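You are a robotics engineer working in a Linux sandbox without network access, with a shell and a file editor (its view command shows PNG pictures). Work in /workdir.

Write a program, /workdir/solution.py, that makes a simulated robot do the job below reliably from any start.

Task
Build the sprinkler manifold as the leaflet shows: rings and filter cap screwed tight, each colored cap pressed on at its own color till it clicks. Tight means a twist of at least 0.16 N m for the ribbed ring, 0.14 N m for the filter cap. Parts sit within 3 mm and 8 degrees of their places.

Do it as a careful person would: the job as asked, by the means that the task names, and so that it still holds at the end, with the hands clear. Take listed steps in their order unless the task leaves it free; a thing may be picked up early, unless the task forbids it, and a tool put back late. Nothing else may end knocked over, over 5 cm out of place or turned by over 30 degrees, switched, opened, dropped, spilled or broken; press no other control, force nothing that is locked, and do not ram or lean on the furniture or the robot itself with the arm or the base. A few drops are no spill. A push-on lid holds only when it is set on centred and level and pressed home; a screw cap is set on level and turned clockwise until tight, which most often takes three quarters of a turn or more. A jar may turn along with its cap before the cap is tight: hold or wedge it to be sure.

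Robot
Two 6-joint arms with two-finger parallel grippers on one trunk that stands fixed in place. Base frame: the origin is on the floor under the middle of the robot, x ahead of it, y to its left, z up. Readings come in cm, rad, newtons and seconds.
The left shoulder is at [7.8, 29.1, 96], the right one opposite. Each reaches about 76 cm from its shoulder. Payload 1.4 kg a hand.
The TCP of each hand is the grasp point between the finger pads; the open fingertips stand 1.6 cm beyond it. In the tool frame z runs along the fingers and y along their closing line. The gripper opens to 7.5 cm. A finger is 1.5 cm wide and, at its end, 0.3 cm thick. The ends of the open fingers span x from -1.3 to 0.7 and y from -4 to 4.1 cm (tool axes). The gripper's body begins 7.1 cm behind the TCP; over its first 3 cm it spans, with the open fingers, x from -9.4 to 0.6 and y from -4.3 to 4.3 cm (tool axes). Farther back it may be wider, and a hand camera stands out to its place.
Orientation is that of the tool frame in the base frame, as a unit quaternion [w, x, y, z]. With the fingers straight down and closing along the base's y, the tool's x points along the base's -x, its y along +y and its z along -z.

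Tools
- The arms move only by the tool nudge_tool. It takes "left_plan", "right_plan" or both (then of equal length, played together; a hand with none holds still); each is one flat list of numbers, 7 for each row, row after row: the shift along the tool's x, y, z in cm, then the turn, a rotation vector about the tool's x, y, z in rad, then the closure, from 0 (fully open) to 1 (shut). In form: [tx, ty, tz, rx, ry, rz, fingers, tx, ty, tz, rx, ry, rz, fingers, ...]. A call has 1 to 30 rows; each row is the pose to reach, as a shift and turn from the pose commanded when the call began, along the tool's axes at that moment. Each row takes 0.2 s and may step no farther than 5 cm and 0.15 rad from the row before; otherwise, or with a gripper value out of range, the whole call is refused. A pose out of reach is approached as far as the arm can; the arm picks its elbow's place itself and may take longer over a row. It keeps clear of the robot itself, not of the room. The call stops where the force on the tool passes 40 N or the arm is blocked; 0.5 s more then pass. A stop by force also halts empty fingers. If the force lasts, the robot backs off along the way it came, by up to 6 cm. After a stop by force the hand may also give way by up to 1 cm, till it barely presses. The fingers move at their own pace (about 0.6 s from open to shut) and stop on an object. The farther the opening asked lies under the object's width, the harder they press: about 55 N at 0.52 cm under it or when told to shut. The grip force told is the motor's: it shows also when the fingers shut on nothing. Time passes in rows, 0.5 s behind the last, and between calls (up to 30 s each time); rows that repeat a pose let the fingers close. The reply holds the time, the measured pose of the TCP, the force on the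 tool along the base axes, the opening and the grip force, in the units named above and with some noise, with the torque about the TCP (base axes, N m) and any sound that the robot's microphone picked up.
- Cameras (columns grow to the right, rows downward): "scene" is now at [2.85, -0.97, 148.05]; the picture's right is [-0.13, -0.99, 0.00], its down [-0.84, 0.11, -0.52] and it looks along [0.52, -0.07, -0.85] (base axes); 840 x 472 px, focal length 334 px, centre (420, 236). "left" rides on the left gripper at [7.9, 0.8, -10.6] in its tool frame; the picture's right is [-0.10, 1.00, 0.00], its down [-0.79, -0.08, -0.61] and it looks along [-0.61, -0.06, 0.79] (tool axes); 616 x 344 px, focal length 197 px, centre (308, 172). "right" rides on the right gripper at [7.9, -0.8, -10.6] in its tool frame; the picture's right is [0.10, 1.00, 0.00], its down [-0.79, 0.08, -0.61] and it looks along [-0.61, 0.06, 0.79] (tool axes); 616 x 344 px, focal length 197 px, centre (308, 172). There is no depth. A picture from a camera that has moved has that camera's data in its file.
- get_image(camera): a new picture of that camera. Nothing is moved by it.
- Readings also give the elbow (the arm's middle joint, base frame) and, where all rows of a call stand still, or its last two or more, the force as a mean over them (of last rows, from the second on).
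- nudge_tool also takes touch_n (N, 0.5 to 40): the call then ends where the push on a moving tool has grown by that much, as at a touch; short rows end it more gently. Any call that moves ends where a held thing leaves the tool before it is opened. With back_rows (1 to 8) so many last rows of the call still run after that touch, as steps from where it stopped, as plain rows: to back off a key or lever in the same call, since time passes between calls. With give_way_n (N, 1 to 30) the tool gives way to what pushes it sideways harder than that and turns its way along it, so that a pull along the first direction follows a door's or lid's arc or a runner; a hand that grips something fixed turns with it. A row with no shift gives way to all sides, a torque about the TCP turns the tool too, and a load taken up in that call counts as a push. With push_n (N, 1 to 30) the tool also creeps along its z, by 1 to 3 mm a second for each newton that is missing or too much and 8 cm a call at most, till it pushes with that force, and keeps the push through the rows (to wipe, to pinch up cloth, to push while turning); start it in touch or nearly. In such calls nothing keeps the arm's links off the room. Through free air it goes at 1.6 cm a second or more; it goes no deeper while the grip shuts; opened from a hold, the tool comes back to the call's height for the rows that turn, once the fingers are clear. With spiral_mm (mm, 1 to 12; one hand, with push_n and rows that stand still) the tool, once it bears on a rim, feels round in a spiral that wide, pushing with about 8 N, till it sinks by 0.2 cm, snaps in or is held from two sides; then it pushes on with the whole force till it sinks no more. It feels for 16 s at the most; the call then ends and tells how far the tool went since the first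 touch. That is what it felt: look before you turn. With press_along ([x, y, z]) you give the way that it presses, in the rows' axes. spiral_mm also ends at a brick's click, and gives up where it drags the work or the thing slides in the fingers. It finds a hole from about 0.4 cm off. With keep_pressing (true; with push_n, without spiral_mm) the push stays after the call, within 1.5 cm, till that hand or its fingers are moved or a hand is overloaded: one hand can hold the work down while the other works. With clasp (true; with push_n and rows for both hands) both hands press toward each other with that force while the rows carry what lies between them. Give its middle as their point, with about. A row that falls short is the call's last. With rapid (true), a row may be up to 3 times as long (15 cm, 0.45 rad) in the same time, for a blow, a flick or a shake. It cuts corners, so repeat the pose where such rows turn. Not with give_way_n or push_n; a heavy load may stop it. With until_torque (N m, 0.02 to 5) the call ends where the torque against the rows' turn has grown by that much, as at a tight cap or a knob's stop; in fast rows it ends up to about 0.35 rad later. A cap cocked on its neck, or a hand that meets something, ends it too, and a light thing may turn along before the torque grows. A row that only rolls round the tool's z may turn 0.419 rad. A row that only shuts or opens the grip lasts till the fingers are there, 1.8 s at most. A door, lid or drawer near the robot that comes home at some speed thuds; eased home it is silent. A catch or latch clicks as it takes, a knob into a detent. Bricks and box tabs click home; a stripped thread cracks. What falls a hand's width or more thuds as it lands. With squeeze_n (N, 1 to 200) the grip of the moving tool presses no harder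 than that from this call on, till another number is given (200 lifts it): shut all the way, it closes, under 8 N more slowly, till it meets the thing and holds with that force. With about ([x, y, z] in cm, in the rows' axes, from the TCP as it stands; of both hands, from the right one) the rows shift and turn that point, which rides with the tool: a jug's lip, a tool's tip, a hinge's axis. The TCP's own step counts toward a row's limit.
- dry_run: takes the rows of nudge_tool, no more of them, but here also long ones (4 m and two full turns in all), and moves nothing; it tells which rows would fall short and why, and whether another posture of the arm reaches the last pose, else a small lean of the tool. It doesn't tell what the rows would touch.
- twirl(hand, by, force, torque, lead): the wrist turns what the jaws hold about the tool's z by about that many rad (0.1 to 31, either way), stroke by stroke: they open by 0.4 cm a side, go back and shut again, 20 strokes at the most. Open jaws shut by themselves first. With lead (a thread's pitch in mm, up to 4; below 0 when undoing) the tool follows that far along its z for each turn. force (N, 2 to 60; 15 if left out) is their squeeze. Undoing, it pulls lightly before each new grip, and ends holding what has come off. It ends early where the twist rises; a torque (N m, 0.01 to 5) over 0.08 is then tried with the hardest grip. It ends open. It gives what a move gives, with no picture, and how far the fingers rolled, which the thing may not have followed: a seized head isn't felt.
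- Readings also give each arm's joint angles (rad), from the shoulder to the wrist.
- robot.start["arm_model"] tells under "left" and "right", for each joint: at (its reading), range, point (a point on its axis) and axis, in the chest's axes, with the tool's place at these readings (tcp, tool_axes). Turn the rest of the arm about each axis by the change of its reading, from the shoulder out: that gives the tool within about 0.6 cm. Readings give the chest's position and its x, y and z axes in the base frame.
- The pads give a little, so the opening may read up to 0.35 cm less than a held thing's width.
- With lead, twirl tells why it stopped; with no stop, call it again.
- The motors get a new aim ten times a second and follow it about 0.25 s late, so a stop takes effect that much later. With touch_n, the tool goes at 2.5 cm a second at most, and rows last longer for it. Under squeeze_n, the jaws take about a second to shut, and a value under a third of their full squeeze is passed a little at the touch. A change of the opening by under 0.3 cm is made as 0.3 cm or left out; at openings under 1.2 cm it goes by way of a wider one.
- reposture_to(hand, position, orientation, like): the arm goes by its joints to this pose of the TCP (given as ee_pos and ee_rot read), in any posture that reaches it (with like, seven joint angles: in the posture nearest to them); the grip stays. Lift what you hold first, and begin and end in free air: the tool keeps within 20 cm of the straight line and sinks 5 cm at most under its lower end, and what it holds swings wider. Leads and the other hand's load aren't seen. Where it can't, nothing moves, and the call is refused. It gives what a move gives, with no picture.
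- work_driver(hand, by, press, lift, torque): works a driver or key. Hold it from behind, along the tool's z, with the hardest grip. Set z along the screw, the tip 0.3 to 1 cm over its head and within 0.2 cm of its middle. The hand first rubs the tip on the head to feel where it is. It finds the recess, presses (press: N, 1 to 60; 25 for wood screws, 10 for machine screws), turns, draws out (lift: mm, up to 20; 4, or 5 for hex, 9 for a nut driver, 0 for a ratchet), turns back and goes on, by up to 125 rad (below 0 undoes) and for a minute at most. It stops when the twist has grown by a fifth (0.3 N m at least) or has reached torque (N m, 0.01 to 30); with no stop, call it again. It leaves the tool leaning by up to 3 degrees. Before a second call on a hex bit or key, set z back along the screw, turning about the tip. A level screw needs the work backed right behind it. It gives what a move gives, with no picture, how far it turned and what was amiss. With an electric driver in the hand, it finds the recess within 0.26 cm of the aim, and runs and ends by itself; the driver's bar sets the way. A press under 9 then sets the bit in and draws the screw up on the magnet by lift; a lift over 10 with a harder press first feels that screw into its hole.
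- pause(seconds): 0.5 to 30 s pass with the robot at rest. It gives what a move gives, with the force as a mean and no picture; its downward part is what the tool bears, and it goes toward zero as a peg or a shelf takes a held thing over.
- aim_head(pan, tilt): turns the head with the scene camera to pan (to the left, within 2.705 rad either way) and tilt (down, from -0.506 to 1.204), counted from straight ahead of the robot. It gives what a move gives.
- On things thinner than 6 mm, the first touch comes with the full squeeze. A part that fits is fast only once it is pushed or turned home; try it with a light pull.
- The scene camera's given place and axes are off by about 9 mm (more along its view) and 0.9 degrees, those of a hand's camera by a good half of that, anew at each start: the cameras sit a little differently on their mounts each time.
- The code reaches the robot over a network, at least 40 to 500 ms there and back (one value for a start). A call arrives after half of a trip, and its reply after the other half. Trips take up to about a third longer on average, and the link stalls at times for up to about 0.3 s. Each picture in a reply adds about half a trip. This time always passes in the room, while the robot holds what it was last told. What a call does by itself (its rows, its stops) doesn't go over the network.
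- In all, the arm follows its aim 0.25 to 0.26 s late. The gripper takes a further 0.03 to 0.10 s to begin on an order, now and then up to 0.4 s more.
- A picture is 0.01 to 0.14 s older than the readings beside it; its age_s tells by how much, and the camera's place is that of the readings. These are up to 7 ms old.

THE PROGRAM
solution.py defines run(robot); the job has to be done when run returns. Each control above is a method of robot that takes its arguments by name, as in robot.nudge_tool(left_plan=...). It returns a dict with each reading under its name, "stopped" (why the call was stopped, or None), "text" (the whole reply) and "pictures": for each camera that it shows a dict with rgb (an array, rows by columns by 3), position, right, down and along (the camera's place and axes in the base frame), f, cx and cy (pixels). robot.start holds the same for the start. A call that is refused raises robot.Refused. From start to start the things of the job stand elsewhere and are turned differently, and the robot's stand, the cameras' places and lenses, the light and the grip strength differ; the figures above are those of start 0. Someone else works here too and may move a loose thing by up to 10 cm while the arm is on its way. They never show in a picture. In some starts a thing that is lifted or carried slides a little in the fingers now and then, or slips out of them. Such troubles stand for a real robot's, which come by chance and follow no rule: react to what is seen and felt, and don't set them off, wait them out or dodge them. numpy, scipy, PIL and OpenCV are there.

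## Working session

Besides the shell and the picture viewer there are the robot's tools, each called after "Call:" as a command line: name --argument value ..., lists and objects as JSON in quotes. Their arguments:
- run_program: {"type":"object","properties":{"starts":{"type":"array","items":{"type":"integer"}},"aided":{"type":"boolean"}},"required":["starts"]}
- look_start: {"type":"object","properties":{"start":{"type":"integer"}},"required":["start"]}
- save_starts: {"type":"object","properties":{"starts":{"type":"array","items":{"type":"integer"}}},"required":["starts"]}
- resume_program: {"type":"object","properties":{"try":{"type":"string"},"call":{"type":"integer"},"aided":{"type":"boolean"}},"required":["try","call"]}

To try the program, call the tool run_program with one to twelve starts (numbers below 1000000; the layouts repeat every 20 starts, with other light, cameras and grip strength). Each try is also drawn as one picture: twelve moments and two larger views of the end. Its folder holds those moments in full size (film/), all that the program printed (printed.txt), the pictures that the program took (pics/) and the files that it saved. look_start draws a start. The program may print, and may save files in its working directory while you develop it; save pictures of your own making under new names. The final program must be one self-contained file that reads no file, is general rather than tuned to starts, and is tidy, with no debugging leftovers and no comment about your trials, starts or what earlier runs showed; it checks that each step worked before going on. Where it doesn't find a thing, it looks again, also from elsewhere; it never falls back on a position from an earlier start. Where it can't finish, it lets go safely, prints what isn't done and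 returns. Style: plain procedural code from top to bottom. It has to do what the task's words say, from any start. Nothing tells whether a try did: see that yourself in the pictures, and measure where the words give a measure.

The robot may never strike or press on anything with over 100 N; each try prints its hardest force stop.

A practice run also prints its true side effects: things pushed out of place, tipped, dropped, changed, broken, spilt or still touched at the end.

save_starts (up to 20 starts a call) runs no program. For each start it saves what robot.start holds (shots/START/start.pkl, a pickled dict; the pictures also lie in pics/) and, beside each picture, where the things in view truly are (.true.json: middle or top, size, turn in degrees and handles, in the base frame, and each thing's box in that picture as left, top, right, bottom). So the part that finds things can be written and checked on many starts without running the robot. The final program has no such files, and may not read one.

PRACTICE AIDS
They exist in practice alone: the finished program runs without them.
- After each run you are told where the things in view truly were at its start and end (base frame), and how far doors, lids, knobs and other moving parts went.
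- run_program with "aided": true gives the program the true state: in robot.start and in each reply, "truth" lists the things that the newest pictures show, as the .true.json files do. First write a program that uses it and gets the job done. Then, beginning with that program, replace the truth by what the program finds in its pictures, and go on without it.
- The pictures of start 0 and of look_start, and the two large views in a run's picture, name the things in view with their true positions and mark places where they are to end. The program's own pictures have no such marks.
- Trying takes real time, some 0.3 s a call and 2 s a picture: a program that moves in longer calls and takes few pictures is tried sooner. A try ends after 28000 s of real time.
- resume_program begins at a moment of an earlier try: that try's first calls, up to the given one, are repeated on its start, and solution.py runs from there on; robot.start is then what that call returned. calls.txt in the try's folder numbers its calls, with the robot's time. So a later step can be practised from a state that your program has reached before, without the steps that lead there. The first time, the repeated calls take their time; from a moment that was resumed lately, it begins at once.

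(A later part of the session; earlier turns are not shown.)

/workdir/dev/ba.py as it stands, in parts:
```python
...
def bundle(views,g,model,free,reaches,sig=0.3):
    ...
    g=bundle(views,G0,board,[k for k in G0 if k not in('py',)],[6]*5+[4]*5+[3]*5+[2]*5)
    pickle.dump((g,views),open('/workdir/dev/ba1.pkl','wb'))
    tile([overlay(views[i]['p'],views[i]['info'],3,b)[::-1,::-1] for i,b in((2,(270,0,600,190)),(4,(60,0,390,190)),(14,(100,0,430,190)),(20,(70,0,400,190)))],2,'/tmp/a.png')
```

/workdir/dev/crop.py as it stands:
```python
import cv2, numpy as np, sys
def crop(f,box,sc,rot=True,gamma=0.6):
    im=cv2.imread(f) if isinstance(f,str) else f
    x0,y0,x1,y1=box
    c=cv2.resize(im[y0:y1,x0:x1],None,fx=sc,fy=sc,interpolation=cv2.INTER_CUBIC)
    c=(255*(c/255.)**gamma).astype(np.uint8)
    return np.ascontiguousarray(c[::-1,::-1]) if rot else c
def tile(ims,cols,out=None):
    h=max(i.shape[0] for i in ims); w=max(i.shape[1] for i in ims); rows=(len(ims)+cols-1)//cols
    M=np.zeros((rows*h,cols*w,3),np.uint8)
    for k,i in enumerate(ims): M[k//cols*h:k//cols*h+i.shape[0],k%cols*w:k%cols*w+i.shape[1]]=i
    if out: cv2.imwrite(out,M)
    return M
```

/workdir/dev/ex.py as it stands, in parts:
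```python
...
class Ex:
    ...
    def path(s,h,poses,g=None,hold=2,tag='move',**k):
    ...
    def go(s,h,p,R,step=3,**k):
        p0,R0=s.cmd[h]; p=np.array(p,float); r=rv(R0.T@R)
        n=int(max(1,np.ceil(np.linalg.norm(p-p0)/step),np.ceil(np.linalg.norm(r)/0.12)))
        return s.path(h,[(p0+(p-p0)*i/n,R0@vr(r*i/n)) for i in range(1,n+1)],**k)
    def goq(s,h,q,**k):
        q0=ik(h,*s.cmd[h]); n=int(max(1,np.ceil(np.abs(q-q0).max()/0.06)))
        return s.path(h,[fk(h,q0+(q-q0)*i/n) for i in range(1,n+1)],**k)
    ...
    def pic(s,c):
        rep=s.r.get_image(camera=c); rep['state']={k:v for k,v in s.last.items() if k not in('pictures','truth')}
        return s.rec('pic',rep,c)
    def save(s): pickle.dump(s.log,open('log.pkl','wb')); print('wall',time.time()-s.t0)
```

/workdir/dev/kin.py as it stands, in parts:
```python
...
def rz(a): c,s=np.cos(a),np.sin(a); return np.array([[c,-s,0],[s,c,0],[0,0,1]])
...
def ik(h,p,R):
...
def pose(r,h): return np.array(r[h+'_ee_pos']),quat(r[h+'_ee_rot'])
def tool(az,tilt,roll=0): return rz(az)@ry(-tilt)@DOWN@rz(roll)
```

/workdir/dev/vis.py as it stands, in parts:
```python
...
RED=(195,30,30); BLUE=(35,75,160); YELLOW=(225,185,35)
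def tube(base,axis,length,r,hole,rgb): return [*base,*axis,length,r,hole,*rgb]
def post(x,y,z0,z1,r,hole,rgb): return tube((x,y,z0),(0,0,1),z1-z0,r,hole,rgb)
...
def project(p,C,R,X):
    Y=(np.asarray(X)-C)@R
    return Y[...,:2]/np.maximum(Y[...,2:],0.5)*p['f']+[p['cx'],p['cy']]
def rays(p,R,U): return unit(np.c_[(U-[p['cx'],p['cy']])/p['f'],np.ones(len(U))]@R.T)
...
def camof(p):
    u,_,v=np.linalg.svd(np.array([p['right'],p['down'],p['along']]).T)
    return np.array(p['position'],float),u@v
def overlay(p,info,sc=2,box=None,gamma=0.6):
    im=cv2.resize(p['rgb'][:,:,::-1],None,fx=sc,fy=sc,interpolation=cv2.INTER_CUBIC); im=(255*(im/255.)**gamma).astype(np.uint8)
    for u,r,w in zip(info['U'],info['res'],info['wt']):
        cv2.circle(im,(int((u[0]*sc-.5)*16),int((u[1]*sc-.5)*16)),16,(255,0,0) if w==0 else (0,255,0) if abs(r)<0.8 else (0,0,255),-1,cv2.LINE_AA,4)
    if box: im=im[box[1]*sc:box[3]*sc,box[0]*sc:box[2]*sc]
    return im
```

View /tmp/a.png

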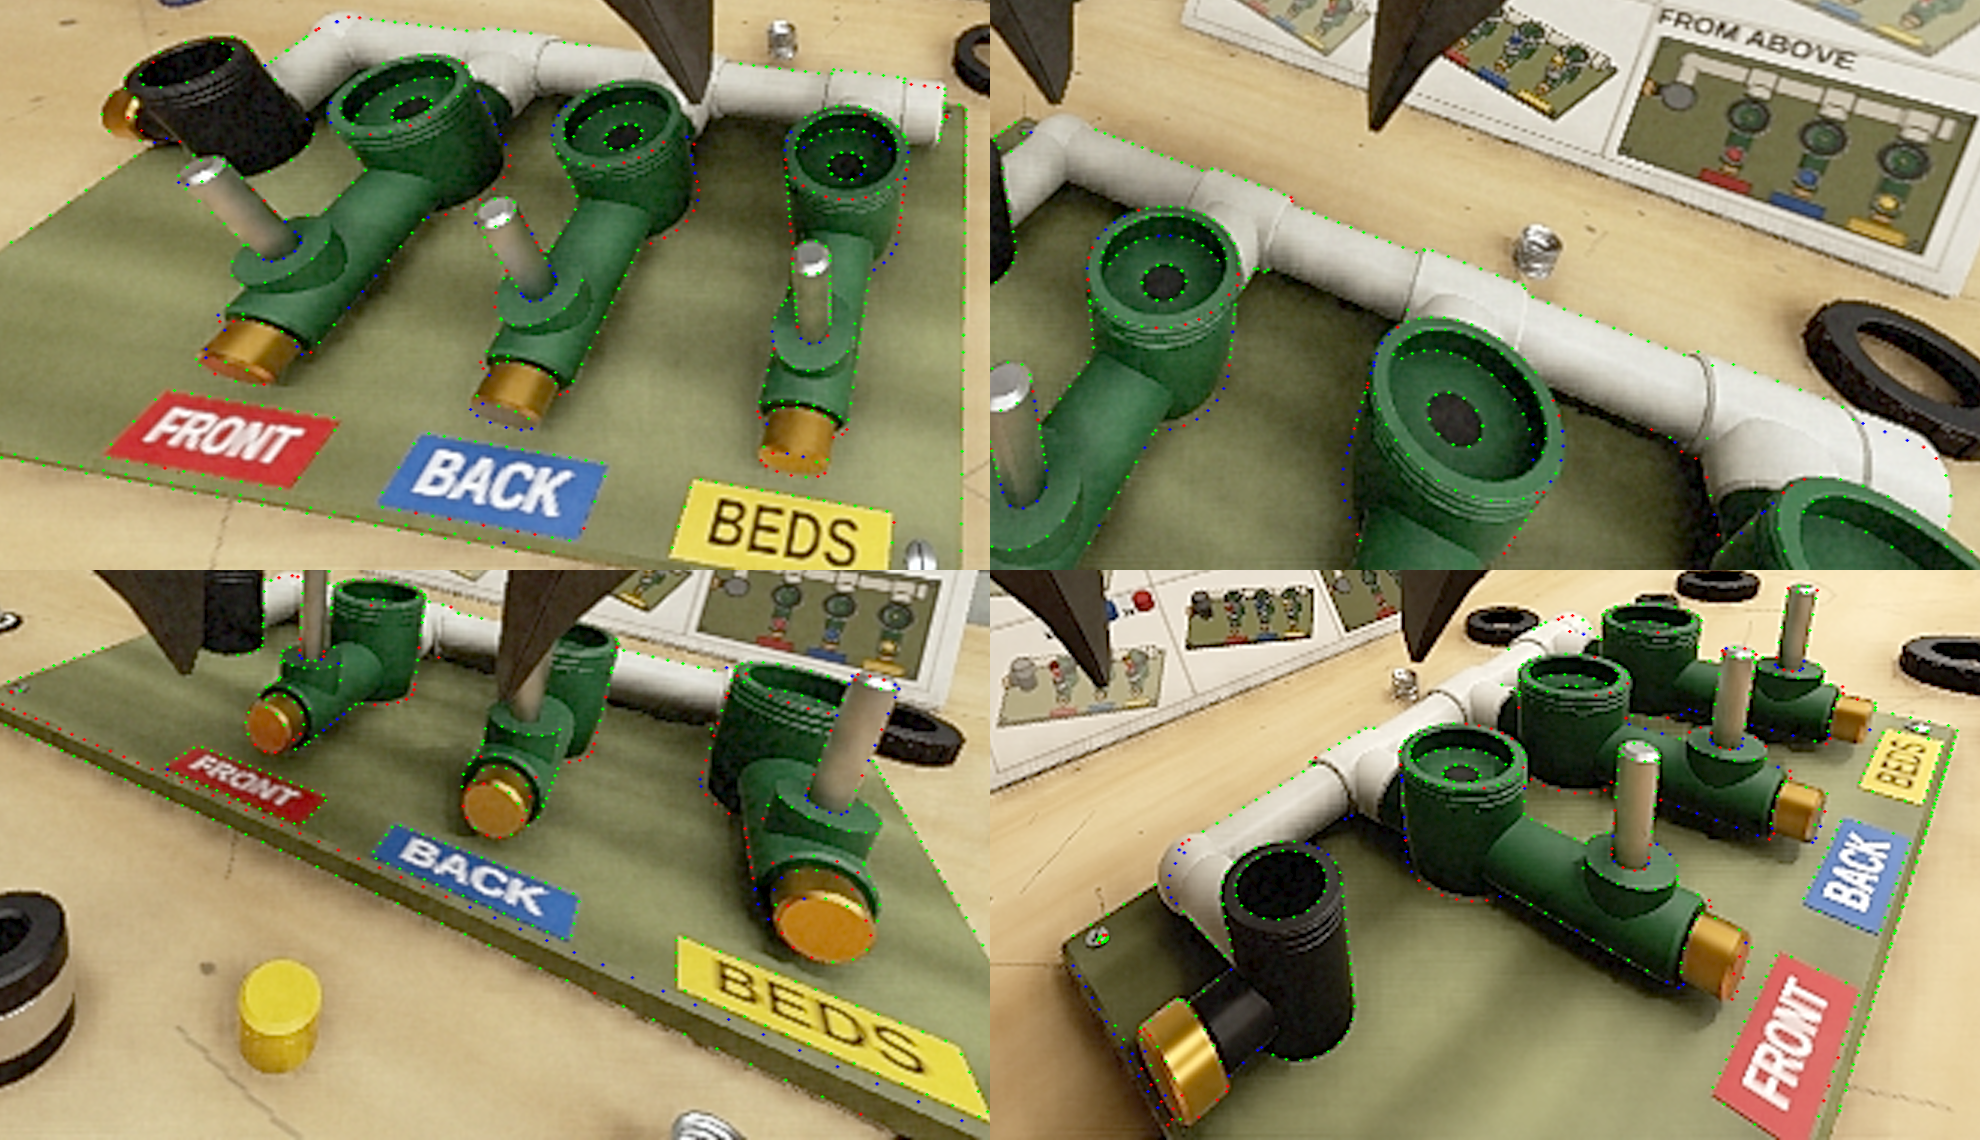

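```bash
cd /workdir/runs/005_start0/pics; python3 -c "
import sys; sys.path.insert(0,'/workdir/dev')
from crop import *
def c(f,x,y,r): return cv2.resize(crop(f+'.png',(max(x-r,0),max(y-r,0),x+r,y+r),1,gamma=0.7),(300,300),interpolation=cv2.INTER_CUBIC)
tile([c('039_right',431,50,40),c('039_right',485,108,36),c('067_left',115,48,40),c('051_right',66,45,50),c('015_right',581,135,34),c('017_right',550,66,34),c('074_left',252,47,28),c('064_left',42,36,26),c('029_right',172,64,22),c('074_left',396,28,30),c('051_right',472,37,24),c('051_right',513,127,26)],6,'/tmp/a.png')"
```

```text
(no output)
```

View /tmp/a.png

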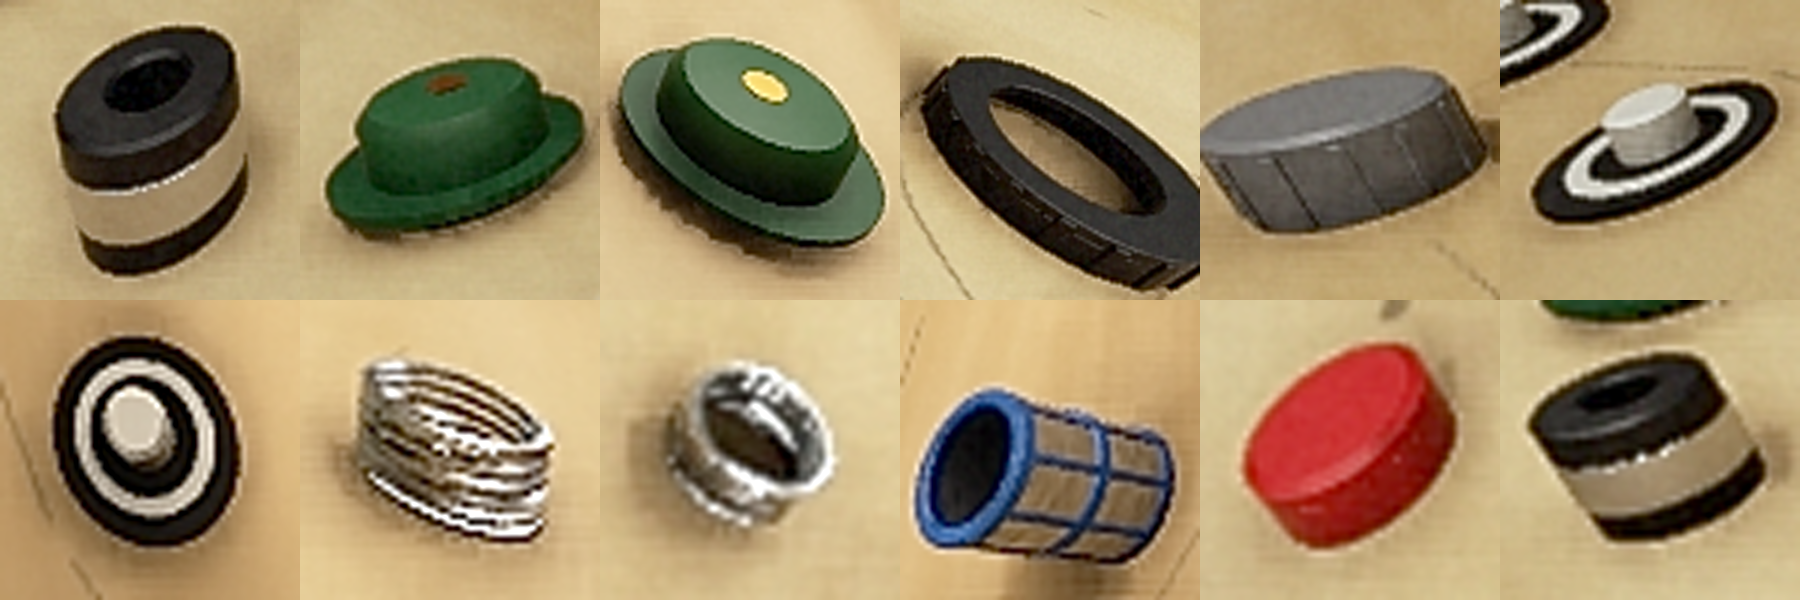

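```bash
cd /workdir; cat > dev/board.py <<'E'
from vis import *
GREY=(95,92,92); TAN=(170,145,110); PALE=(150,135,110); SHINE=(225,220,210)
G0={'px': 9.825, 'py': 18.0, 'pz': 1.008, 'lx': -8.612, 'lw': 3.03, 'lh': 0.933, 'y0': 4.281, 'pitch': 8.655, 'cx': 1.603, 'cz': 5.927, 'cr': 2.233, 'ci': 1.862, 'cf': 4.98, 'dr': 0.675, 'sx': -4.357, 'sz': 8.388, 'sr': 0.486, 'bz': 4.569, 'br': 1.235, 'oz': 2.602, 'orr': 1.355, 'ox': -6.216, 'nx': -7.369, 'nr': 0.929, 'fy': 13.22, 'fz': 5.917, 'fr': 1.773, 'fi': 1.344, 'wx': 7.345, 'wr': 1.239, 'tr': 1.505, 'tl': 1.686, 'iy': 16.705, 'ie': 17.89, 'ir': 1.286, 'kx': 8.799, 'ky': 16.848, 'kr': 0.35, 'kz': 0.1, 'ur': 1.043, 'we': -16.642, 'cb': 2.15,'gx':4.6,'st':0.42}
def board(g):
    g=type('g',(),g); T=[]; B=[[-g.px,-g.py,0,g.px,g.py,g.pz,*OLIVE]]
    for i,c in enumerate((RED,BLUE,YELLOW)):
        y=g.y0-i*g.pitch
        B.append([g.lx-g.lh,y-g.lw,g.pz,g.lx+g.lh,y+g.lw,g.pz+0.02,*c])
        T+=[post(g.cx,y,g.pz,g.cf,g.cb,0,GREEN),post(g.cx,y,g.cf,g.cz,g.cr,g.ci,GREEN),post(g.cx,y,g.cf-.01,g.cf+0.01,g.ci,g.dr,GREEN),post(g.cx,y,g.cf,g.cf+0.01,g.dr,0,BLACK),
            post(g.sx,y,g.oz,g.bz,g.br,0,GREEN),post(g.sx,y,g.bz,g.sz-.08,g.sr,0,PALE),post(g.sx,y,g.sz-.08,g.sz,g.st,0,SHINE),
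            tube((g.ox,y,g.oz),(1,0,0),g.gx-g.ox,g.orr,0,GREEN),tube((g.nx,y,g.oz),(1,0,0),g.ox-g.nx,g.nr,0,BRASS),
            tube((g.wx,y-g.tl,g.oz),(0,1,0),2*g.tl,g.tr,0,WHITE),tube((g.gx,y,g.oz),(1,0,0),g.wx-g.gx,g.tr,0,WHITE)]
    T+=[post(g.cx,g.fy,g.pz,g.fz,g.fr,g.fi,BLACK),post(g.cx,g.fy,g.pz,g.pz+0.1,g.fi,0,BLACK),tube((g.wx,g.we,g.oz),(0,1,0),g.fy-g.we,g.wr,0,WHITE),tube((g.cx+g.fr-.3,g.fy,g.oz),(1,0,0),g.wx-g.cx-g.fr+.3,g.wr,0,WHITE),
        tube((g.wx,g.we-.01,g.oz),(0,1,0),1.6,g.tr,0,WHITE),
        tube((g.cx,g.fy+g.fr-.3,g.oz),(0,1,0),g.iy-g.fy-g.fr+.3,g.ur,0,BLACK),tube((g.cx,g.iy,g.oz),(0,1,0),g.ie-g.iy,g.ir,0,BRASS)]
    return np.array(T,float),np.array(B,float)
P0=dict(co_r=1.35,co_i=0.62,co_a=0.7,co_b=2.1,co_h=3.0,bo_s=1.7,bo_a=0.6,bo_b=0.9,bo_r=2.25,bo_d=1.5,bo_h=2.55,ri_r=2.75,ri_i=1.7,ri_h=1.5,ri_a=1.1,fc_r=2.3,fc_h=1.8,di_r=1.8,di_a=0.3,di_w=1.4,di_v=1.0,di_b=0.6,di_h=1.6,
        sp_r=0.85,sp_i=0.7,sp_h=1.6,sc_r=1.25,sc_i=0.95,sc_h=5.6,sc_t=0.35,ca_r=0.95,ca_h=1.4)
def shapes(g):
    g=type('g',(),g)
    S=dict(coil=[(0,g.co_a,g.co_r,g.co_i,BLACK),(g.co_a,g.co_b,g.co_r,g.co_i,TAN),(g.co_b,g.co_h,g.co_r,g.co_i,BLACK)],
      bonnet=[(0,g.bo_a,g.bo_s,0,GREEN),(g.bo_a,g.bo_b,g.bo_r,0,GREEN),(g.bo_b,g.bo_h,g.bo_d,0,GREEN)],
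      ring=[(0,g.ri_a,g.ri_r,2.35,BLACK),(g.ri_a,g.ri_h,g.ri_r,g.ri_i,BLACK)],lid=[(0,g.fc_h,g.fc_r,0,GREY)],
      diaphragm=[(0,g.di_a,g.di_r,0,BLACK),(g.di_a,g.di_a+.02,g.di_w,g.di_v,WHITE),(g.di_a,g.di_h,g.di_b,0,WHITE)],
      spring=[(0,g.sp_h,g.sp_r,g.sp_i,(110,100,90))],
      screen=[(0,g.sc_t,g.sc_r,g.sc_i,BLUE),(g.sc_t,g.sc_h-g.sc_t,g.sc_r-.05,g.sc_i,(100,90,90)),(g.sc_h-g.sc_t,g.sc_h,g.sc_r,g.sc_i,BLUE)])
    for k,c in(('red',RED),('blue',BLUE),('yellow',YELLOW)): S[k]=[(0,g.ca_h,g.ca_r,0,c)]
    return S
def handmask():
    m=np.zeros((344,616),np.uint8)
    cv2.fillPoly(m,[np.array([[268,138],[262,245],[355,245],[355,145],[375,145],[470,250],[440,344],[180,344],[150,255],[250,138]])],1); return m
E
cat > /tmp/t.py <<'E'
import sys; sys.path.insert(0,'/workdir/dev')
from ba import *; import json
_,views=pickle.load(open('/workdir/dev/ba1.pkl','rb'))
views=[v for i,v in enumerate(views) if i not in(7,22)]
TR=[(t['name'].split()[-1].replace('cap','red'),t['centre']) for t in json.load(open('/workdir/shots/0/pics/000_scene.true.json'))['things']]
v=views[0]
def back(u,z): d=rays(v['p'],v['R'],np.array([u],float))[0]; return (v['C']+d*(z-v['C'][2])/d[2])
g={**G0,**P0,'Ox':52.7,'Oy':-14.2,'yaw':0.}
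for n,u,z in(('yellow',(459.3,264.8),.7),('blue',(529.6,246.3),.7),('ring',(501.5,169.3),.75)): g[n+'x'],g[n+'y']=back(u,z)[:2]
im=v['p']['rgb'].astype(int); m=(np.ptp(im,axis=2)<25)&(im.mean(2)<150)&(im.mean(2)>50); m[:225]=0; m[300:]=0; m[:,:200]=0; m[:,300:]=0
n,lab,st,ce=cv2.connectedComponentsWithStats(m.astype(np.uint8)); k=1+st[1:,4].argmax(); g['lidx'],g['lidy']=back(ce[k]+.5,1.2)[:2]
def model(g):
    T,B=board(g); S=shapes(g); T=list(T)
    items=[(n,(rz(-g['yaw'])@(np.array(c)-[g['Ox'],g['Oy'],0]))[:2]) for n,c in TR]+[(n,(g[n+'x'],g[n+'y'])) for n in('yellow','blue','ring','lid')]
    for n,xy in items: T+=[post(*xy,*s) for s in S[n]]
    return np.array(T),B
g=bundle(views,g,model,['Ox','Oy','yaw']+[k for k in g if k[:-1] in('yellow','blue','ring','lid')],[8,6,4])
g=bundle(views,g,model,[k for k in g if k not in('kx','ky','kr','kz','sp_i','sp_h','sp_r')],[4]*4+[3]*4+[2]*4)
pickle.dump((g,views),open('/workdir/dev/ba2.pkl','wb'))
E
time python3 /tmp/t.py | tail -2
```

```text
good [0.88 0.84 0.84 0.83 0.84 0.92 0.91 0.83 0.83 0.77 0.85 0.81 0.82 0.75 0.85 0.87 0.81 0.83 0.81 0.79 0.8  0.78 0.81 0.82]
{'px': 9.883, 'py': 18.119, 'pz': 1.097, 'lx': -8.677, 'lw': 3.039, 'lh': 0.936, 'y0': 4.315, 'pitch': 8.709, 'cx': 1.6, 'cz': 5.995, 'cr': 2.307, 'ci': 1.887, 'cf': 5.086, 'dr': 0.681, 'sx': -4.401, 'sz': 8.596, 'sr': 0.489, 'bz': 4.673, 'br': 1.242, 'oz': 2.685, 'orr': 1.366, 'ox': -6.27, 'nx': -7.427, 'nr': 0.939, 'fy': 13.311, 'fz': 6.037, 'fr': 1.784, 'fi': 1.352, 'wx': 7.392, 'wr': 1.243, 'tr': 1.512, 'tl': 1.7, 'iy': 16.826, 'ie': 18.004, 'ir': 1.304, 'kx': 8.799, 'ky': 16.848, 'kr': 0.35, 'kz': 0.1, 'ur': 1.049, 'we': -16.655, 'cb': 2.025, 'gx': 4.611, 'st': 0.433, 'co_r': 1.335, 'co_i': 0.569, 'co_a': 0.757, 'co_b': 2.023, 'co_h': 2.79, 'bo_s': 1.804, 'bo_a':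 0.458, 'bo_b': 0.721, 'bo_r': 2.236, 'bo_d': 1.525, 'bo_h': 2.185, 'ri_r': 2.733, 'ri_i': 1.705, 'ri_h': 1.34, 'ri_a': 0.546, 'fc_r': 2.262, 'fc_h': 2.738, 'di_r': 1.776, 'di_a': 0.27, 'di_w': 1.345, 'di_v': 1.019, 'di_b': 0.585, 'di_h': 1.371, 'sp_r': 0.85, 'sp_i': 0.7, 'sp_h': 1.6, 'sc_r': 1.257, 'sc_i': 0.921, 'sc_h': 5.389, 'sc_t': 0.284, 'ca_r': 0.943, 'ca_h': 1.171, 'Ox': 52.409, 'Oy': -14.334, 'yaw': -0.0, 'yellowx': -14.932, 'yellowy': -1.687, 'bluex': -11.997, 'bluey': -20.608, 'ringx': 14.54, 'ringy': -20.19, 'lidx': -8.631, 'lidy': 45.453}
real	1m0.424s
user	1m50.367s
sys	0m6.986s
```

```bash
cd /workdir; cat > /tmp/t2.py <<'E'
import sys; sys.path.insert(0,'/workdir/dev')
from ba import *; import json
g,views=pickle.load(open('/workdir/dev/ba2.pkl','rb'))
print(set((t['name'],tuple(t['size'])) for i in range(20) for t in json.load(open(f'/workdir/shots/{i}/pics/000_scene.true.json'))['things']))
TR=[(t['name'].split()[-1].replace('cap','red'),t['centre']) for t in json.load(open('/workdir/shots/0/pics/000_scene.true.json'))['things']]
g['tz']=-0.15
for k in 'co_a co_b co_h bo_a bo_b bo_h ri_h fc_h di_a di_h sc_h ca_h'.split(): g[k]+=.15
g['ri_a']=1.1
def model(g):
    T,B=board(g); S=shapes(g); T=list(T)
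    items=[(n,(rz(-g['yaw'])@(np.array(c)-[g['Ox'],g['Oy'],0]))[:2]) for n,c in TR]+[(n,(g[n+'x'],g[n+'y'])) for n in('yellow','blue','ring','lid')]
    for n,xy in items: T+=[post(*xy,s[0]+g['tz'],s[1]+g['tz'],*s[2:]) for s in S[n]]
    return np.array(T),B
g=bundle(views,g,model,[k for k in g if k not in('kx','ky','kr','kz','sp_i','sp_h','sp_r','pz','ri_a')],[3]*3+[2]*7)
pickle.dump((g,views),open('/workdir/dev/ba3.pkl','wb'))
def c(i,x,y,r): return cv2.resize(overlay(views[i]['p'],views[i]['info'],6,(max(x-r,0),max(y-r,0),x+r,y+r))[::-1,::-1],(300,300),interpolation=cv2.INTER_AREA)
tile([c(13,431,50,40),c(13,485,108,36),c(13,335,42,26),c(16,66,45,50),c(5,581,135,34),c(6,550,66,34)],6,'/tmp/a.png')
E
time python3 /tmp/t2.py | tail -3
```

```text
{('valve bonnet', (4.5, 4.5, 2.6)), ('solenoid coil', (2.7, 2.7, 3.0)), ('red zone cap', (1.9, 1.9, 1.4)), ('filter screen', (2.5, 2.5, 5.6)), ('valve spring', (1.7, 1.7, 1.6)), ('blue zone cap', (1.9, 1.9, 1.4)), ('ribbed ring', (5.6, 5.6, 1.5)), ('valve diaphragm', (3.6, 3.6, 1.6))}
good [0.88 0.84 0.84 0.82 0.84 0.92 0.91 0.83 0.83 0.77 0.85 0.81 0.82 0.75 0.85 0.87 0.82 0.83 0.81 0.79 0.8  0.77 0.82 0.81]
{'px': 9.875, 'py': 18.105, 'pz': 1.097, 'lx': -8.672, 'lw': 3.034, 'lh': 0.935, 'y0': 4.316, 'pitch': 8.703, 'cx': 1.602, 'cz': 5.983, 'cr': 2.307, 'ci': 1.886, 'cf': 5.075, 'dr': 0.68, 'sx': -4.396, 'sz': 8.585, 'sr': 0.488, 'bz': 4.663, 'br': 1.241, 'oz': 2.674, 'orr': 1.366, 'ox': -6.271, 'nx': -7.425, 'nr': 0.953, 'fy': 13.306, 'fz': 6.026, 'fr': 1.784, 'fi': 1.351, 'wx': 7.394, 'wr': 1.243, 'tr': 1.511, 'tl': 1.697, 'iy': 16.821, 'ie': 17.998, 'ir': 1.302, 'kx': 8.799, 'ky': 16.848, 'kr': 0.35, 'kz': 0.1, 'ur': 1.049, 'we': -16.647, 'cb': 2.01, 'gx': 4.612, 'st': 0.432, 'co_r': 1.332, 'co_i': 0.567, 'co_a': 0.779, 'co_b':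 2.044, 'co_h': 2.818, 'bo_s': 1.766, 'bo_a': 0.484, 'bo_b': 0.749, 'bo_r': 2.234, 'bo_d': 1.529, 'bo_h': 2.206, 'ri_r': 2.726, 'ri_i': 1.697, 'ri_h': 1.364, 'ri_a': 1.1, 'fc_r': 2.259, 'fc_h': 2.747, 'di_r': 1.77, 'di_a': 0.289, 'di_w': 1.346, 'di_v': 1.019, 'di_b': 0.585, 'di_h': 1.389, 'sp_r': 0.85, 'sp_i': 0.7, 'sp_h': 1.6, 'sc_r': 1.255, 'sc_i': 0.919, 'sc_h': 5.42, 'sc_t': 0.284, 'ca_r': 0.941, 'ca_h': 1.201, 'Ox': 52.397, 'Oy': -14.341, 'yaw': -0.0, 'yellowx': -14.921, 'yellowy': -1.682, 'bluex': -11.986, 'bluey': -20.595, 'ringx': 14.557, 'ringy': -20.187, 'lidx': -8.613, 'lidy': 45.481, 'tz': -0.044}
real	0m43.359s
user	1m18.353s
sys	0m5.482s
```

View /tmp/a.png

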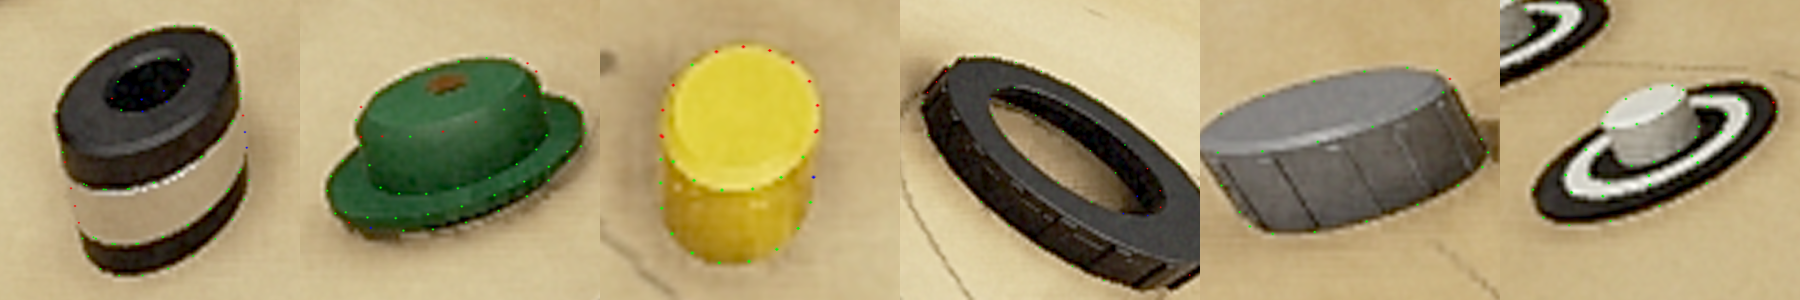

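```bash
cd /workdir; cat > dev/kcal.py <<'E'
import sys; sys.path.insert(0,'/workdir/dev')
from board import *
from scipy.optimize import least_squares
np.set_printoptions(precision=2,suppress=True,linewidth=200)
def gtorque(h,q):
    p,R,ax,pt=fk(h,q,True)
    ms=[(1.5,(pt[1]+pt[2])/2,2),(1.0,(pt[2]+pt[3])/2,3),(0.45,pt[4],4),(0.4,pt[4]+R[:,2]*2,5),(0.55,p+R@[-3.5,0,-9],6)]
    return np.array([sum(ax[j]@np.cross(c-pt[j],[0,0,-0.0981*m]) for m,c,n in ms if j<n) for j in range(6)])
if __name__=='__main__':
  g,views=pickle.load(open('/workdir/dev/ba3.pkl','rb'))
  O=np.array([g['Ox'],g['Oy'],74.])
  for h in('right','left'):
    V=[v for v in views if v['c']==h]; D=[]
    for v in V:
        p,R=pose(v['r']['state'],h); C,Rc=camof(v['p']); D.append((p,R,C,Rc))
    mt=np.array([R.T@(C-p) for p,R,C,Rc in D]); mr=Rot.from_matrix([R.T@Rc for p,R,C,Rc in D]); print(h,mt.mean(0),mt.std(0),np.round(mr.mean().as_matrix(),4).tolist(), np.degrees((mr*mr.mean().inv()).as_rotvec().std(0)))
    mt=mt.mean(0); mr=mr.mean().as_matrix()
    Q=[ik(h,C-Rc@mr.T@mt,Rc@mr.T) for p,R,C,Rc in D]
    def f(x,show=False):
        o=[]
        for q,v in zip(Q,V):
            p,R=fk(h,q+x[:6]+x[12:18]*gtorque(h,q)); C=p+R@(mt+x[6:9]); Rc=R@vr(x[9:12])@mr
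            e=np.r_[v['C']+O+x[18:21]-C,rv(v['R']@Rc.T)]
            tcp=e[:3]+np.cross(e[3:],p-C)
            if show: print(q,gtorque(h,q)[1:],'|',tcp*10,np.degrees(e[3:]))
            o.append(np.r_[tcp/0.1,e[3:]/0.004])
        return np.r_[np.ravel(o),x[:6]/0.04,x[6:9]/0.4,x[9:12]/0.01,x[12:18]/0.02,x[18:21]/0.1]
    s=least_squares(f,np.zeros(21),loss='soft_l1'); f(s.x,True); x=s.x
    print('dq',np.degrees(x[:6]),'mount',x[6:9],np.degrees(x[9:12]),'comp deg/Nm',np.degrees(x[12:18]),x[18:])
E
python3 dev/kcal.py
```

```text
right [  7.98  -0.76 -10.56] [0.02 0.02 0.01] [[0.0989, -0.7876, -0.6082], [0.9951, 0.0785, 0.0602], [0.0004, -0.6112, 0.7915]] [0.06 0.05 0.05]
[ 0.01  0.34  1.54  0.92 -0.    0.  ] [ 7.88  5.16  0.47  0.   -0.  ] | [0.1  0.73 0.06] [0.32 0.03 0.05]
[0.04 0.62 1.39 0.87 0.   0.  ] [ 9.7   4.95  0.34  0.   -0.  ] | [ 0.2  -0.08 -0.15] [ 0.23 -0.   -0.12]
[ 0.22  0.66  1.35  0.79 -0.    0.  ] [10.07  5.08  0.47  0.   -0.  ] | [-0.11  0.75  0.44] [0.06 0.08 0.03]
[0.38 0.77 1.17 0.77 0.   0.  ] [10.95  5.25  0.59 -0.   -0.  ] | [0.06 0.3  0.63] [-0.13  0.02  0.02]
[ 0.52  0.93  0.92  0.77  0.   -0.  ] [11.93  5.41  0.71 -0.    0.  ] | [-0.16  0.24  0.  ] [-0.22 -0.18  0.14]
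[ 0.43  0.86  1.04  0.64 -0.   -0.01] [11.67  5.5   0.81  0.    0.  ] | [ 0.51 -1.04 -0.44] [-0.22 -0.   -0.11]
[ 0.04  0.79  1.11  0.71  0.   -0.  ] [11.21  5.39  0.71 -0.    0.  ] | [0.15 0.01 0.07] [ 0.25  0.01 -0.09]
[ 0.09  0.65  1.32  0.89 -0.2  -0.6 ] [9.96 5.03 0.38 0.07 0.  ] | [ 0.23 -0.61 -0.56] [ 0.04  0.08 -0.13]
[0.36 0.67 1.3  0.81 0.26 0.6 ] [10.17  5.13  0.49 -0.09  0.  ] | [-0.48  1.1   0.53] [ 0.05 -0.01  0.13]
[ 0.12  0.56  1.5   0.83 -0.02  1.12] [ 9.23  4.93  0.36  0.05 -0.01] | [-0.19  0.06 -0.47] [0.01 0.04 0.01]
[ 0.32  0.56  1.48  0.84  0.03 -1.13] [ 9.28  4.94  0.36 -0.05  0.01] | [ 0.38 -0.31 -0.1 ] [-0.01  0.11 -0.1 ]
[ 0.39  0.2   1.97  0.45 -0.   -0.01] [6.74 5.1  0.7  0.   0.  ] | [-0.03 -0.35 -0.16] [-0.17 -0.1  -0.03]
[ 0.41  0.2   2.28  0.05 -0.    0.  ] [ 6.14  4.51  0.82  0.   -0.  ] | [ 0.42 -0.8   0.09] [-0.13 -0.14 -0.05]
[0.33 0.04 2.03 0.72 0.   0.  ] [ 5.35  5.01  0.47 -0.    0.  ] | [-0.64  0.23 -0.36] [-0.07 -0.12  0.17]
[0.37 0.24 1.52 0.85 0.   0.  ] [ 7.36  5.41  0.72 -0.    0.  ] | [ 0.02 -1.05  0.5 ] [-0.05 -0.13 -0.15]
[-0.13  0.36  1.88  0.57 -0.29 -0.7 ] [7.62 4.72 0.45 0.1  0.  ] | [ 0.05  1.4  -0.59] [ 0.21  0.04 -0.04]
[ 0.24  0.79  1.17  1.19 -0.   -0.  ] [10.38  4.61 -0.04 -0.   -0.  ] | [0.52 0.43 0.52] [ 0.05 -0.    0.08]
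dq [ 0.4  -0.05 -0.22  1.99  1.84  0.42] mount [ 0.25 -0.46 -0.09] [ 0.11 -0.61  0.16] comp deg/Nm [-0.    0.02  0.1   0.33 -0.16  0.03] [-0.94 -0.09  0.01]
left [  7.93   0.81 -10.72] [0.04 0.02 0.02] [[-0.0954, -0.7871, -0.6094], [0.9954, -0.075, -0.0589], [0.0006, -0.6123, 0.7907]] [0.04 0.03 0.06]
[-0.48  0.41  1.47  0.83  0.   -0.  ] [ 8.51  5.28  0.58 -0.    0.  ] | [-2.06 -0.4   1.28] [-0.22  0.01 -0.09]
[-0.57  0.89  0.99  0.74 -0.   -0.  ] [11.73  5.4   0.71  0.   -0.  ] | [ 0.02  2.95 -0.18] [-0.04 -0.1   0.09]
[-0.68  0.93  0.94  0.57  0.   -0.  ] [12.15  5.62  0.93 -0.    0.  ] | [0.08 0.44 0.32] [ 0.24 -0.22 -0.2 ]
[-0.68  0.63  1.34  0.68 -0.19 -0.33] [10.12  5.31  0.67  0.07 -0.  ] | [-0.7  -0.07 -0.37] [-0.08  0.05 -0.05]
[-0.8   0.54  1.42  0.66 -0.   -0.  ] [9.56 5.36 0.71 0.   0.  ] | [ 1.24 -2.75 -0.7 ] [ 0.25 -0.05  0.11]
[-0.5   0.72  1.22  0.94 -0.02  0.97] [10.39  5.02  0.36  0.05 -0.01] | [-0.2  -0.41 -0.15] [-0.01 -0.02  0.32]
dq [-1.89 -1.84  0.66 -4.52 -3.37  1.98] mount [ 0.56 -0.4  -0.58] [-0.6  -0.22  0.25] comp deg/Nm [-0.    0.05  0.41 -0.4   0.3   0.05] [0.13 0.04 0.02]
```

```bash
cd /workdir; cat > solution.py <<'E'
import sys; sys.path.insert(0,'/workdir/dev')
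from ex import *
def run(robot):
    e=Ex(robot)
    e.go('left',[16,48,100],tool(1.0,0))
    e.go('right',[10,-54,100],tool(-1.3,0)); e.pic('scene')
    # the right hand, close under the head camera
    e.go('right',[30,-30,105],tool(0,0))
    for p,R,g in [([30,-3,112],tool(1.2,np.pi/2,np.pi/2),0.),([30,-3,112],tool(1.2,np.pi/2,np.pi/2),1.),([30,-3,112],tool(1.2,np.pi/2,0),1.),([30,-3,112],tool(1.2,np.pi/2,0),0.),([30,-3,112],tool(1.2,np.pi/2,-np.pi/2),0.)]:
        p=np.array([33,14,124.]); print(ik('right',p,R))
        e.goq('right',ik('right',p,R),g=g,hold=5); e.pic('scene')
    e.goq('right',ik('right',np.array([30,-30,105.]),tool(0,0)))
    # how far does it stretch?
    for tilt in (30,55):
      for r in np.arange(-2,1.6,0.5)+{30:61.0,55:70.8}[tilt]:
        p=np.array([6+r*np.cos(-0.6),-30+r*np.sin(-0.6),82]); R=tool(-0.6,np.radians(tilt))
        if abs(r%1-0.0)<9 and e.cmd['right'][0][2]>100: e.go('right',p+[-4,3,8],R)
        rep=e.go('right',p,R); q=ik('right',p,R)
        pm,Rm=pose(rep,'right'); print(tilt,round(r,1),None if q is None else q[2],round(np.hypot(pm[0]-6,pm[1]+30),2),pm[2],round(np.degrees(np.arccos(-Rm[2,2])),1),rep['right_joint angles'][3],rep['right_ft_force'])
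    e.save()
E
```

```text
(no output)
```

Call:
run_program --starts '[0]' --aided true

```text
start 0: the program ran to its end; ended at 73 s after 36 calls; force stops 0; side effects: none; picture: runs/006_start0/film.png
truly, at the start (base frame, cm): valve diaphragm middle [48.3, 21.3, 74.8], turned 151.0 degrees; valve spring middle [35.2, 12.6, 74.8], turned 22.0 degrees; valve bonnet middle [35.8, -0.4, 75.3], turned 65.0 degrees; solenoid coil middle [34.4, -10.7, 75.5], turned 156.0 degrees; valve diaphragm middle [49.3, 14.0, 74.8], turned -108.0 degrees; valve spring middle [66.4, -21.6, 74.8], turned 136.0 degrees; valve bonnet middle [77.0, 25.1, 75.3], turned -143.0 degrees; solenoid coil middle [40.4, -51.7, 75.5], turned 127.0 degrees; valve diaphragm middle [58.6, 28.9, 74.8], turned -154.0 degrees; valve spring middle [38.8, -25.1, 74.8], turned -170.0 degrees; valve bonnet middle [77.0, 13.8, 75.3], turned 40.0 degrees; solenoid coil middle [57.9, -39.8, 75.5], turned -153.0 degrees; filter screen middle [64.8, 15.5, 76.8], turned 4.0 degrees; ribbed ring middle [42.7, -42.1, 74.7], turned 164.0 degrees; red zone cap middle [34.3, -25.2, 74.7], turned -141.0 degrees; ribbed ring middle [57.5, -51.6, 74.7], turned -29.0 degrees
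truly, at the end (base frame, cm): valve diaphragm middle [48.3, 21.3, 74.8], turned 151.0 degrees; valve spring middle [35.2, 12.6, 74.8], turned 22.0 degrees; valve bonnet middle [35.8, -0.4, 75.3], turned 65.0 degrees; solenoid coil middle [34.4, -10.7, 75.5], turned 156.0 degrees; valve diaphragm middle [49.3, 14.0, 74.8], turned -108.0 degrees; valve spring middle [66.4, -21.6, 74.8], turned 136.0 degrees; valve bonnet middle [77.0, 25.1, 75.3], turned -143.0 degrees; solenoid coil middle [40.4, -51.7, 75.5], turned 127.0 degrees; valve diaphragm middle [58.6, 28.9, 74.8], turned -154.0 degrees; valve spring middle [38.8, -25.1, 74.8], turned -170.0 degrees; valve bonnet middle [77.0, 13.8, 75.3], turned 40.0 degrees; solenoid coil middle [57.9, -39.8, 75.5], turned -153.0 degrees; filter screen middle [64.8, 15.5, 76.8], turned 4.0 degrees; ribbed ring middle [42.7, -42.1, 74.7], turned 164.0 degrees; red zone cap middle [34.3, -25.2, 74.7], turned -141.0 degrees; ribbed ring middle [57.5, -51.6, 74.7], turned -29.0 degrees
!! None ['right hand out of reach, approached as far as the arm can: row 8 (row 8: joint 4 at its end (1 is at the shoulder); short by 2.9 cm and 0.122 rad)']
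[ 0.821  0.084  1.66  -0.173 -0.379  1.571]
[ 0.821  0.084  1.66  -0.173 -0.379  1.571]
[ 0.936  0.057  1.512  0.002 -0.264 -0.   ]
[ 0.936  0.057  1.512  0.002 -0.264 -0.   ]
[ 1.06  -0.002  1.75  -0.177 -0.14  -1.571]
30 59.0 0.798872818050973 55.04 80.25 30.1 1.236 [-1.4, 3.2, 1.2]
30 59.5 0.7249596440861725 55.51 80.17 30.2 1.197 [0.1, -1.8, -0.5]
30 60.0 0.6378086086348356 56.07 80.28 30.5 1.159 [-1.2, 2.6, 0.3]
30 60.5 0.5255368672963117 56.59 80.25 30.5 1.115 [-1.2, 3.5, 0.8]
30 61.0 0.31069110538879313 57.04 80.32 30.4 1.07 [-1.7, 3.9, 0.6]
30 61.5 None 57.47 80.39 30.5 1.028 [-1.9, 3.4, 0.3]
30 62.0 None 58.04 80.33 30.5 0.972 [-1.3, 4.2, 0.3]
30 62.5 None 58.53 80.27 30.5 0.916 [-3.6, 4.6, 0.4]
55 68.8 0.7790015553129285 64.84 80.33 55.3 1.211 [0.8, 0.3, 1.1]
55 69.3 0.7007957786608657 65.28 80.29 55.4 1.18 [-1.4, 2.0, 1.5]
55 69.8 0.6065909132126488 65.78 80.28 55.4 1.134 [-2.9, 4.0, 1.1]
55 70.3 0.47808191301247194 66.33 80.44 55.5 1.086 [-2.1, 3.4, 0.3]
55 70.8 None 66.92 80.48 55.5 1.028 [-1.6, 3.5, 0.2]
55 71.3 None 67.43 80.43 55.4 0.977 [-3.2, 3.7, 0.5]
55 71.8 None 67.95 80.5 55.4 0.916 [-3.2, 3.8, 0.7]
55 72.3 None 68.4 80.49 55.4 0.86 [-1.5, 3.7, 1.3]
wall 35.81931447982788
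```

```bash
cd /workdir; cat > /tmp/t.py <<'E'
import sys; sys.path.insert(0,'/workdir/dev')
from board import *; from crop import *
L=pickle.load(open('/workdir/runs/006_start0/log.pkl','rb'))
pics=[r for k,m,r in L if k=='pic']; ims=[]
for r in pics[1:]:
    p=r['pictures']['scene']; C,R=camof(p); t,Rt=pose(r['state'],'right')
    u=project(p,C,R,t+Rt@[0,0,-6]); print(u,np.round(Rt.T@(C-t),1))
    x,y=int(u[0]),int(u[1]); im=cv2.copyMakeBorder(p['rgb'][:,:,::-1],200,200,200,200,0)
    ims.append(crop(im,(x+90,y+90,x+310,y+310),2,False,0.5))
ims.append(cv2.resize(pics[0]['pictures']['scene']['rgb'][:,:,::-1],(440,247),interpolation=cv2.INTER_AREA))
tile(ims,3,'/tmp/a.png')
E
python3 /tmp/t.py
```

```text
[411.32292264  85.98717947] [ 28.   26.1 -31.9]
[411.33967607  85.92006728] [ 27.9  26.1 -32. ]
[411.44920176  86.25366477] [-26.   28.1 -31.8]
[412.09752589  85.95825029] [-26.   28.2 -31.8]
[411.52104172  86.40732628] [-28.4 -26.  -31.8]
```

View /tmp/a.png

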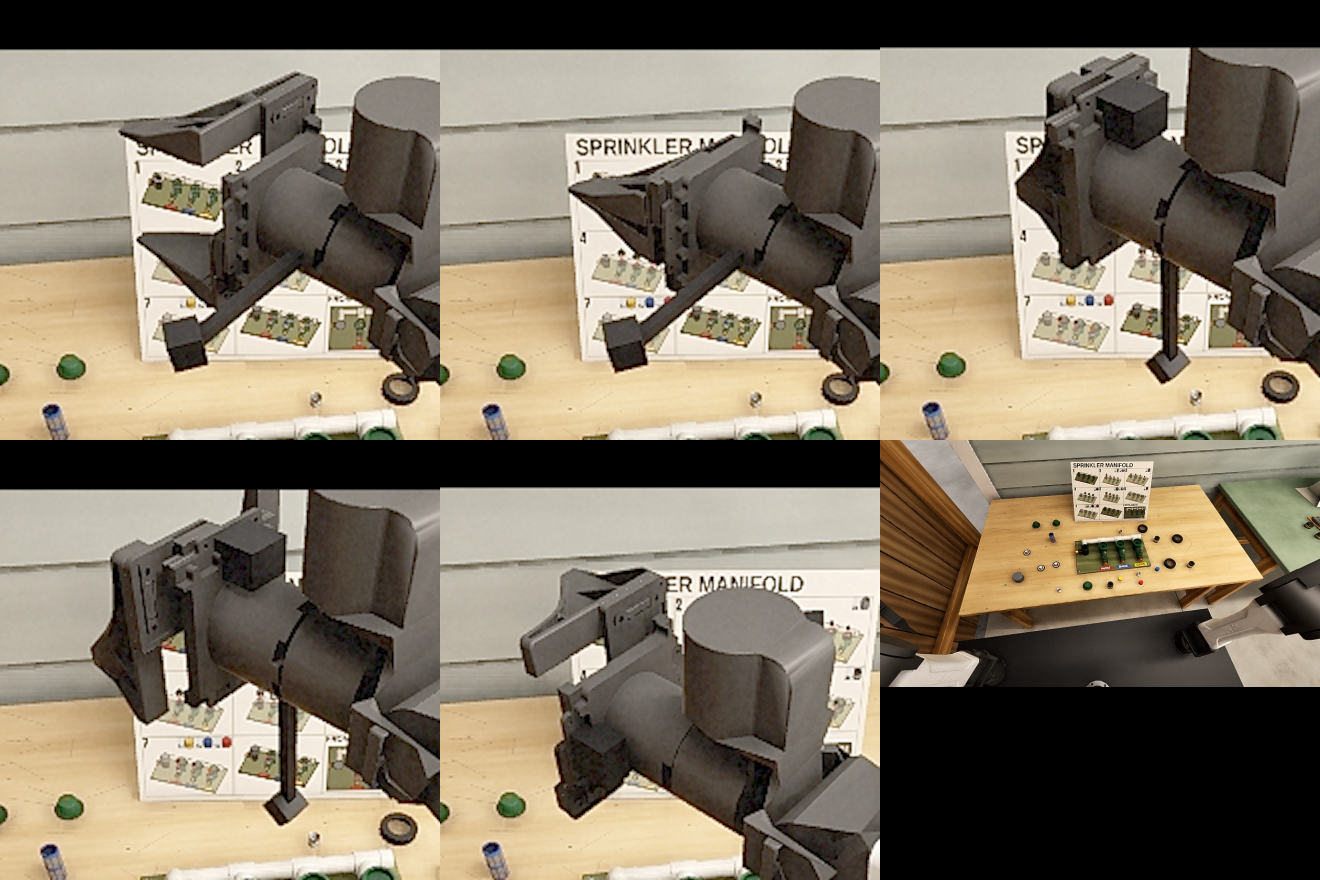

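```bash
cd /workdir; cat > /tmp/t.py <<'E'
import sys; sys.path.insert(0,'/workdir/dev')
from board import *; from crop import *
L=pickle.load(open('/workdir/runs/005_start0/log.pkl','rb'))
P=[r for k,m,r in L if k=='pic' and m['extra']=='right']
A=np.mean([r['pictures']['right']['rgb'] for r in P[:18]],0).astype(np.uint8)
ims=[]
for im,(x0,y0,x1,y1) in ((A,(150,135,470,300)),(P[-1]['pictures']['right']['rgb'],(190,135,430,300)),(P[-2]['pictures']['right']['rgb'],(250,135,380,300))):
    c=crop(np.ascontiguousarray(im[:,:,::-1]),(x0,y0,x1,y1),4,False,0.45)
    for x in range(x0//20*20+20,x1,20): cv2.line(c,((x-x0)*4,0),((x-x0)*4,999),(255,200,0),1); cv2.putText(c,str(x),((x-x0)*4+2,12),0,0.4,(255,0,0))
    for y in range(140,y1,20): cv2.line(c,(0,(y-y0)*4),(1999,(y-y0)*4),(255,200,0),1); cv2.putText(c,str(y),(0,(y-y0)*4-2),0,0.4,(0,0,255))
    ims.append(c)
print([r['state']['right_opening'] for r in P[-3:]])
b=np.hstack(ims[1:]); a=np.zeros_like(b); a[:,:ims[0].shape[1]]=ims[0]
cv2.imwrite('/tmp/a.png',np.vstack([a,b]))
E
python3 /tmp/t.py
```

```text
[7.5, 0.0, 3.81]
```

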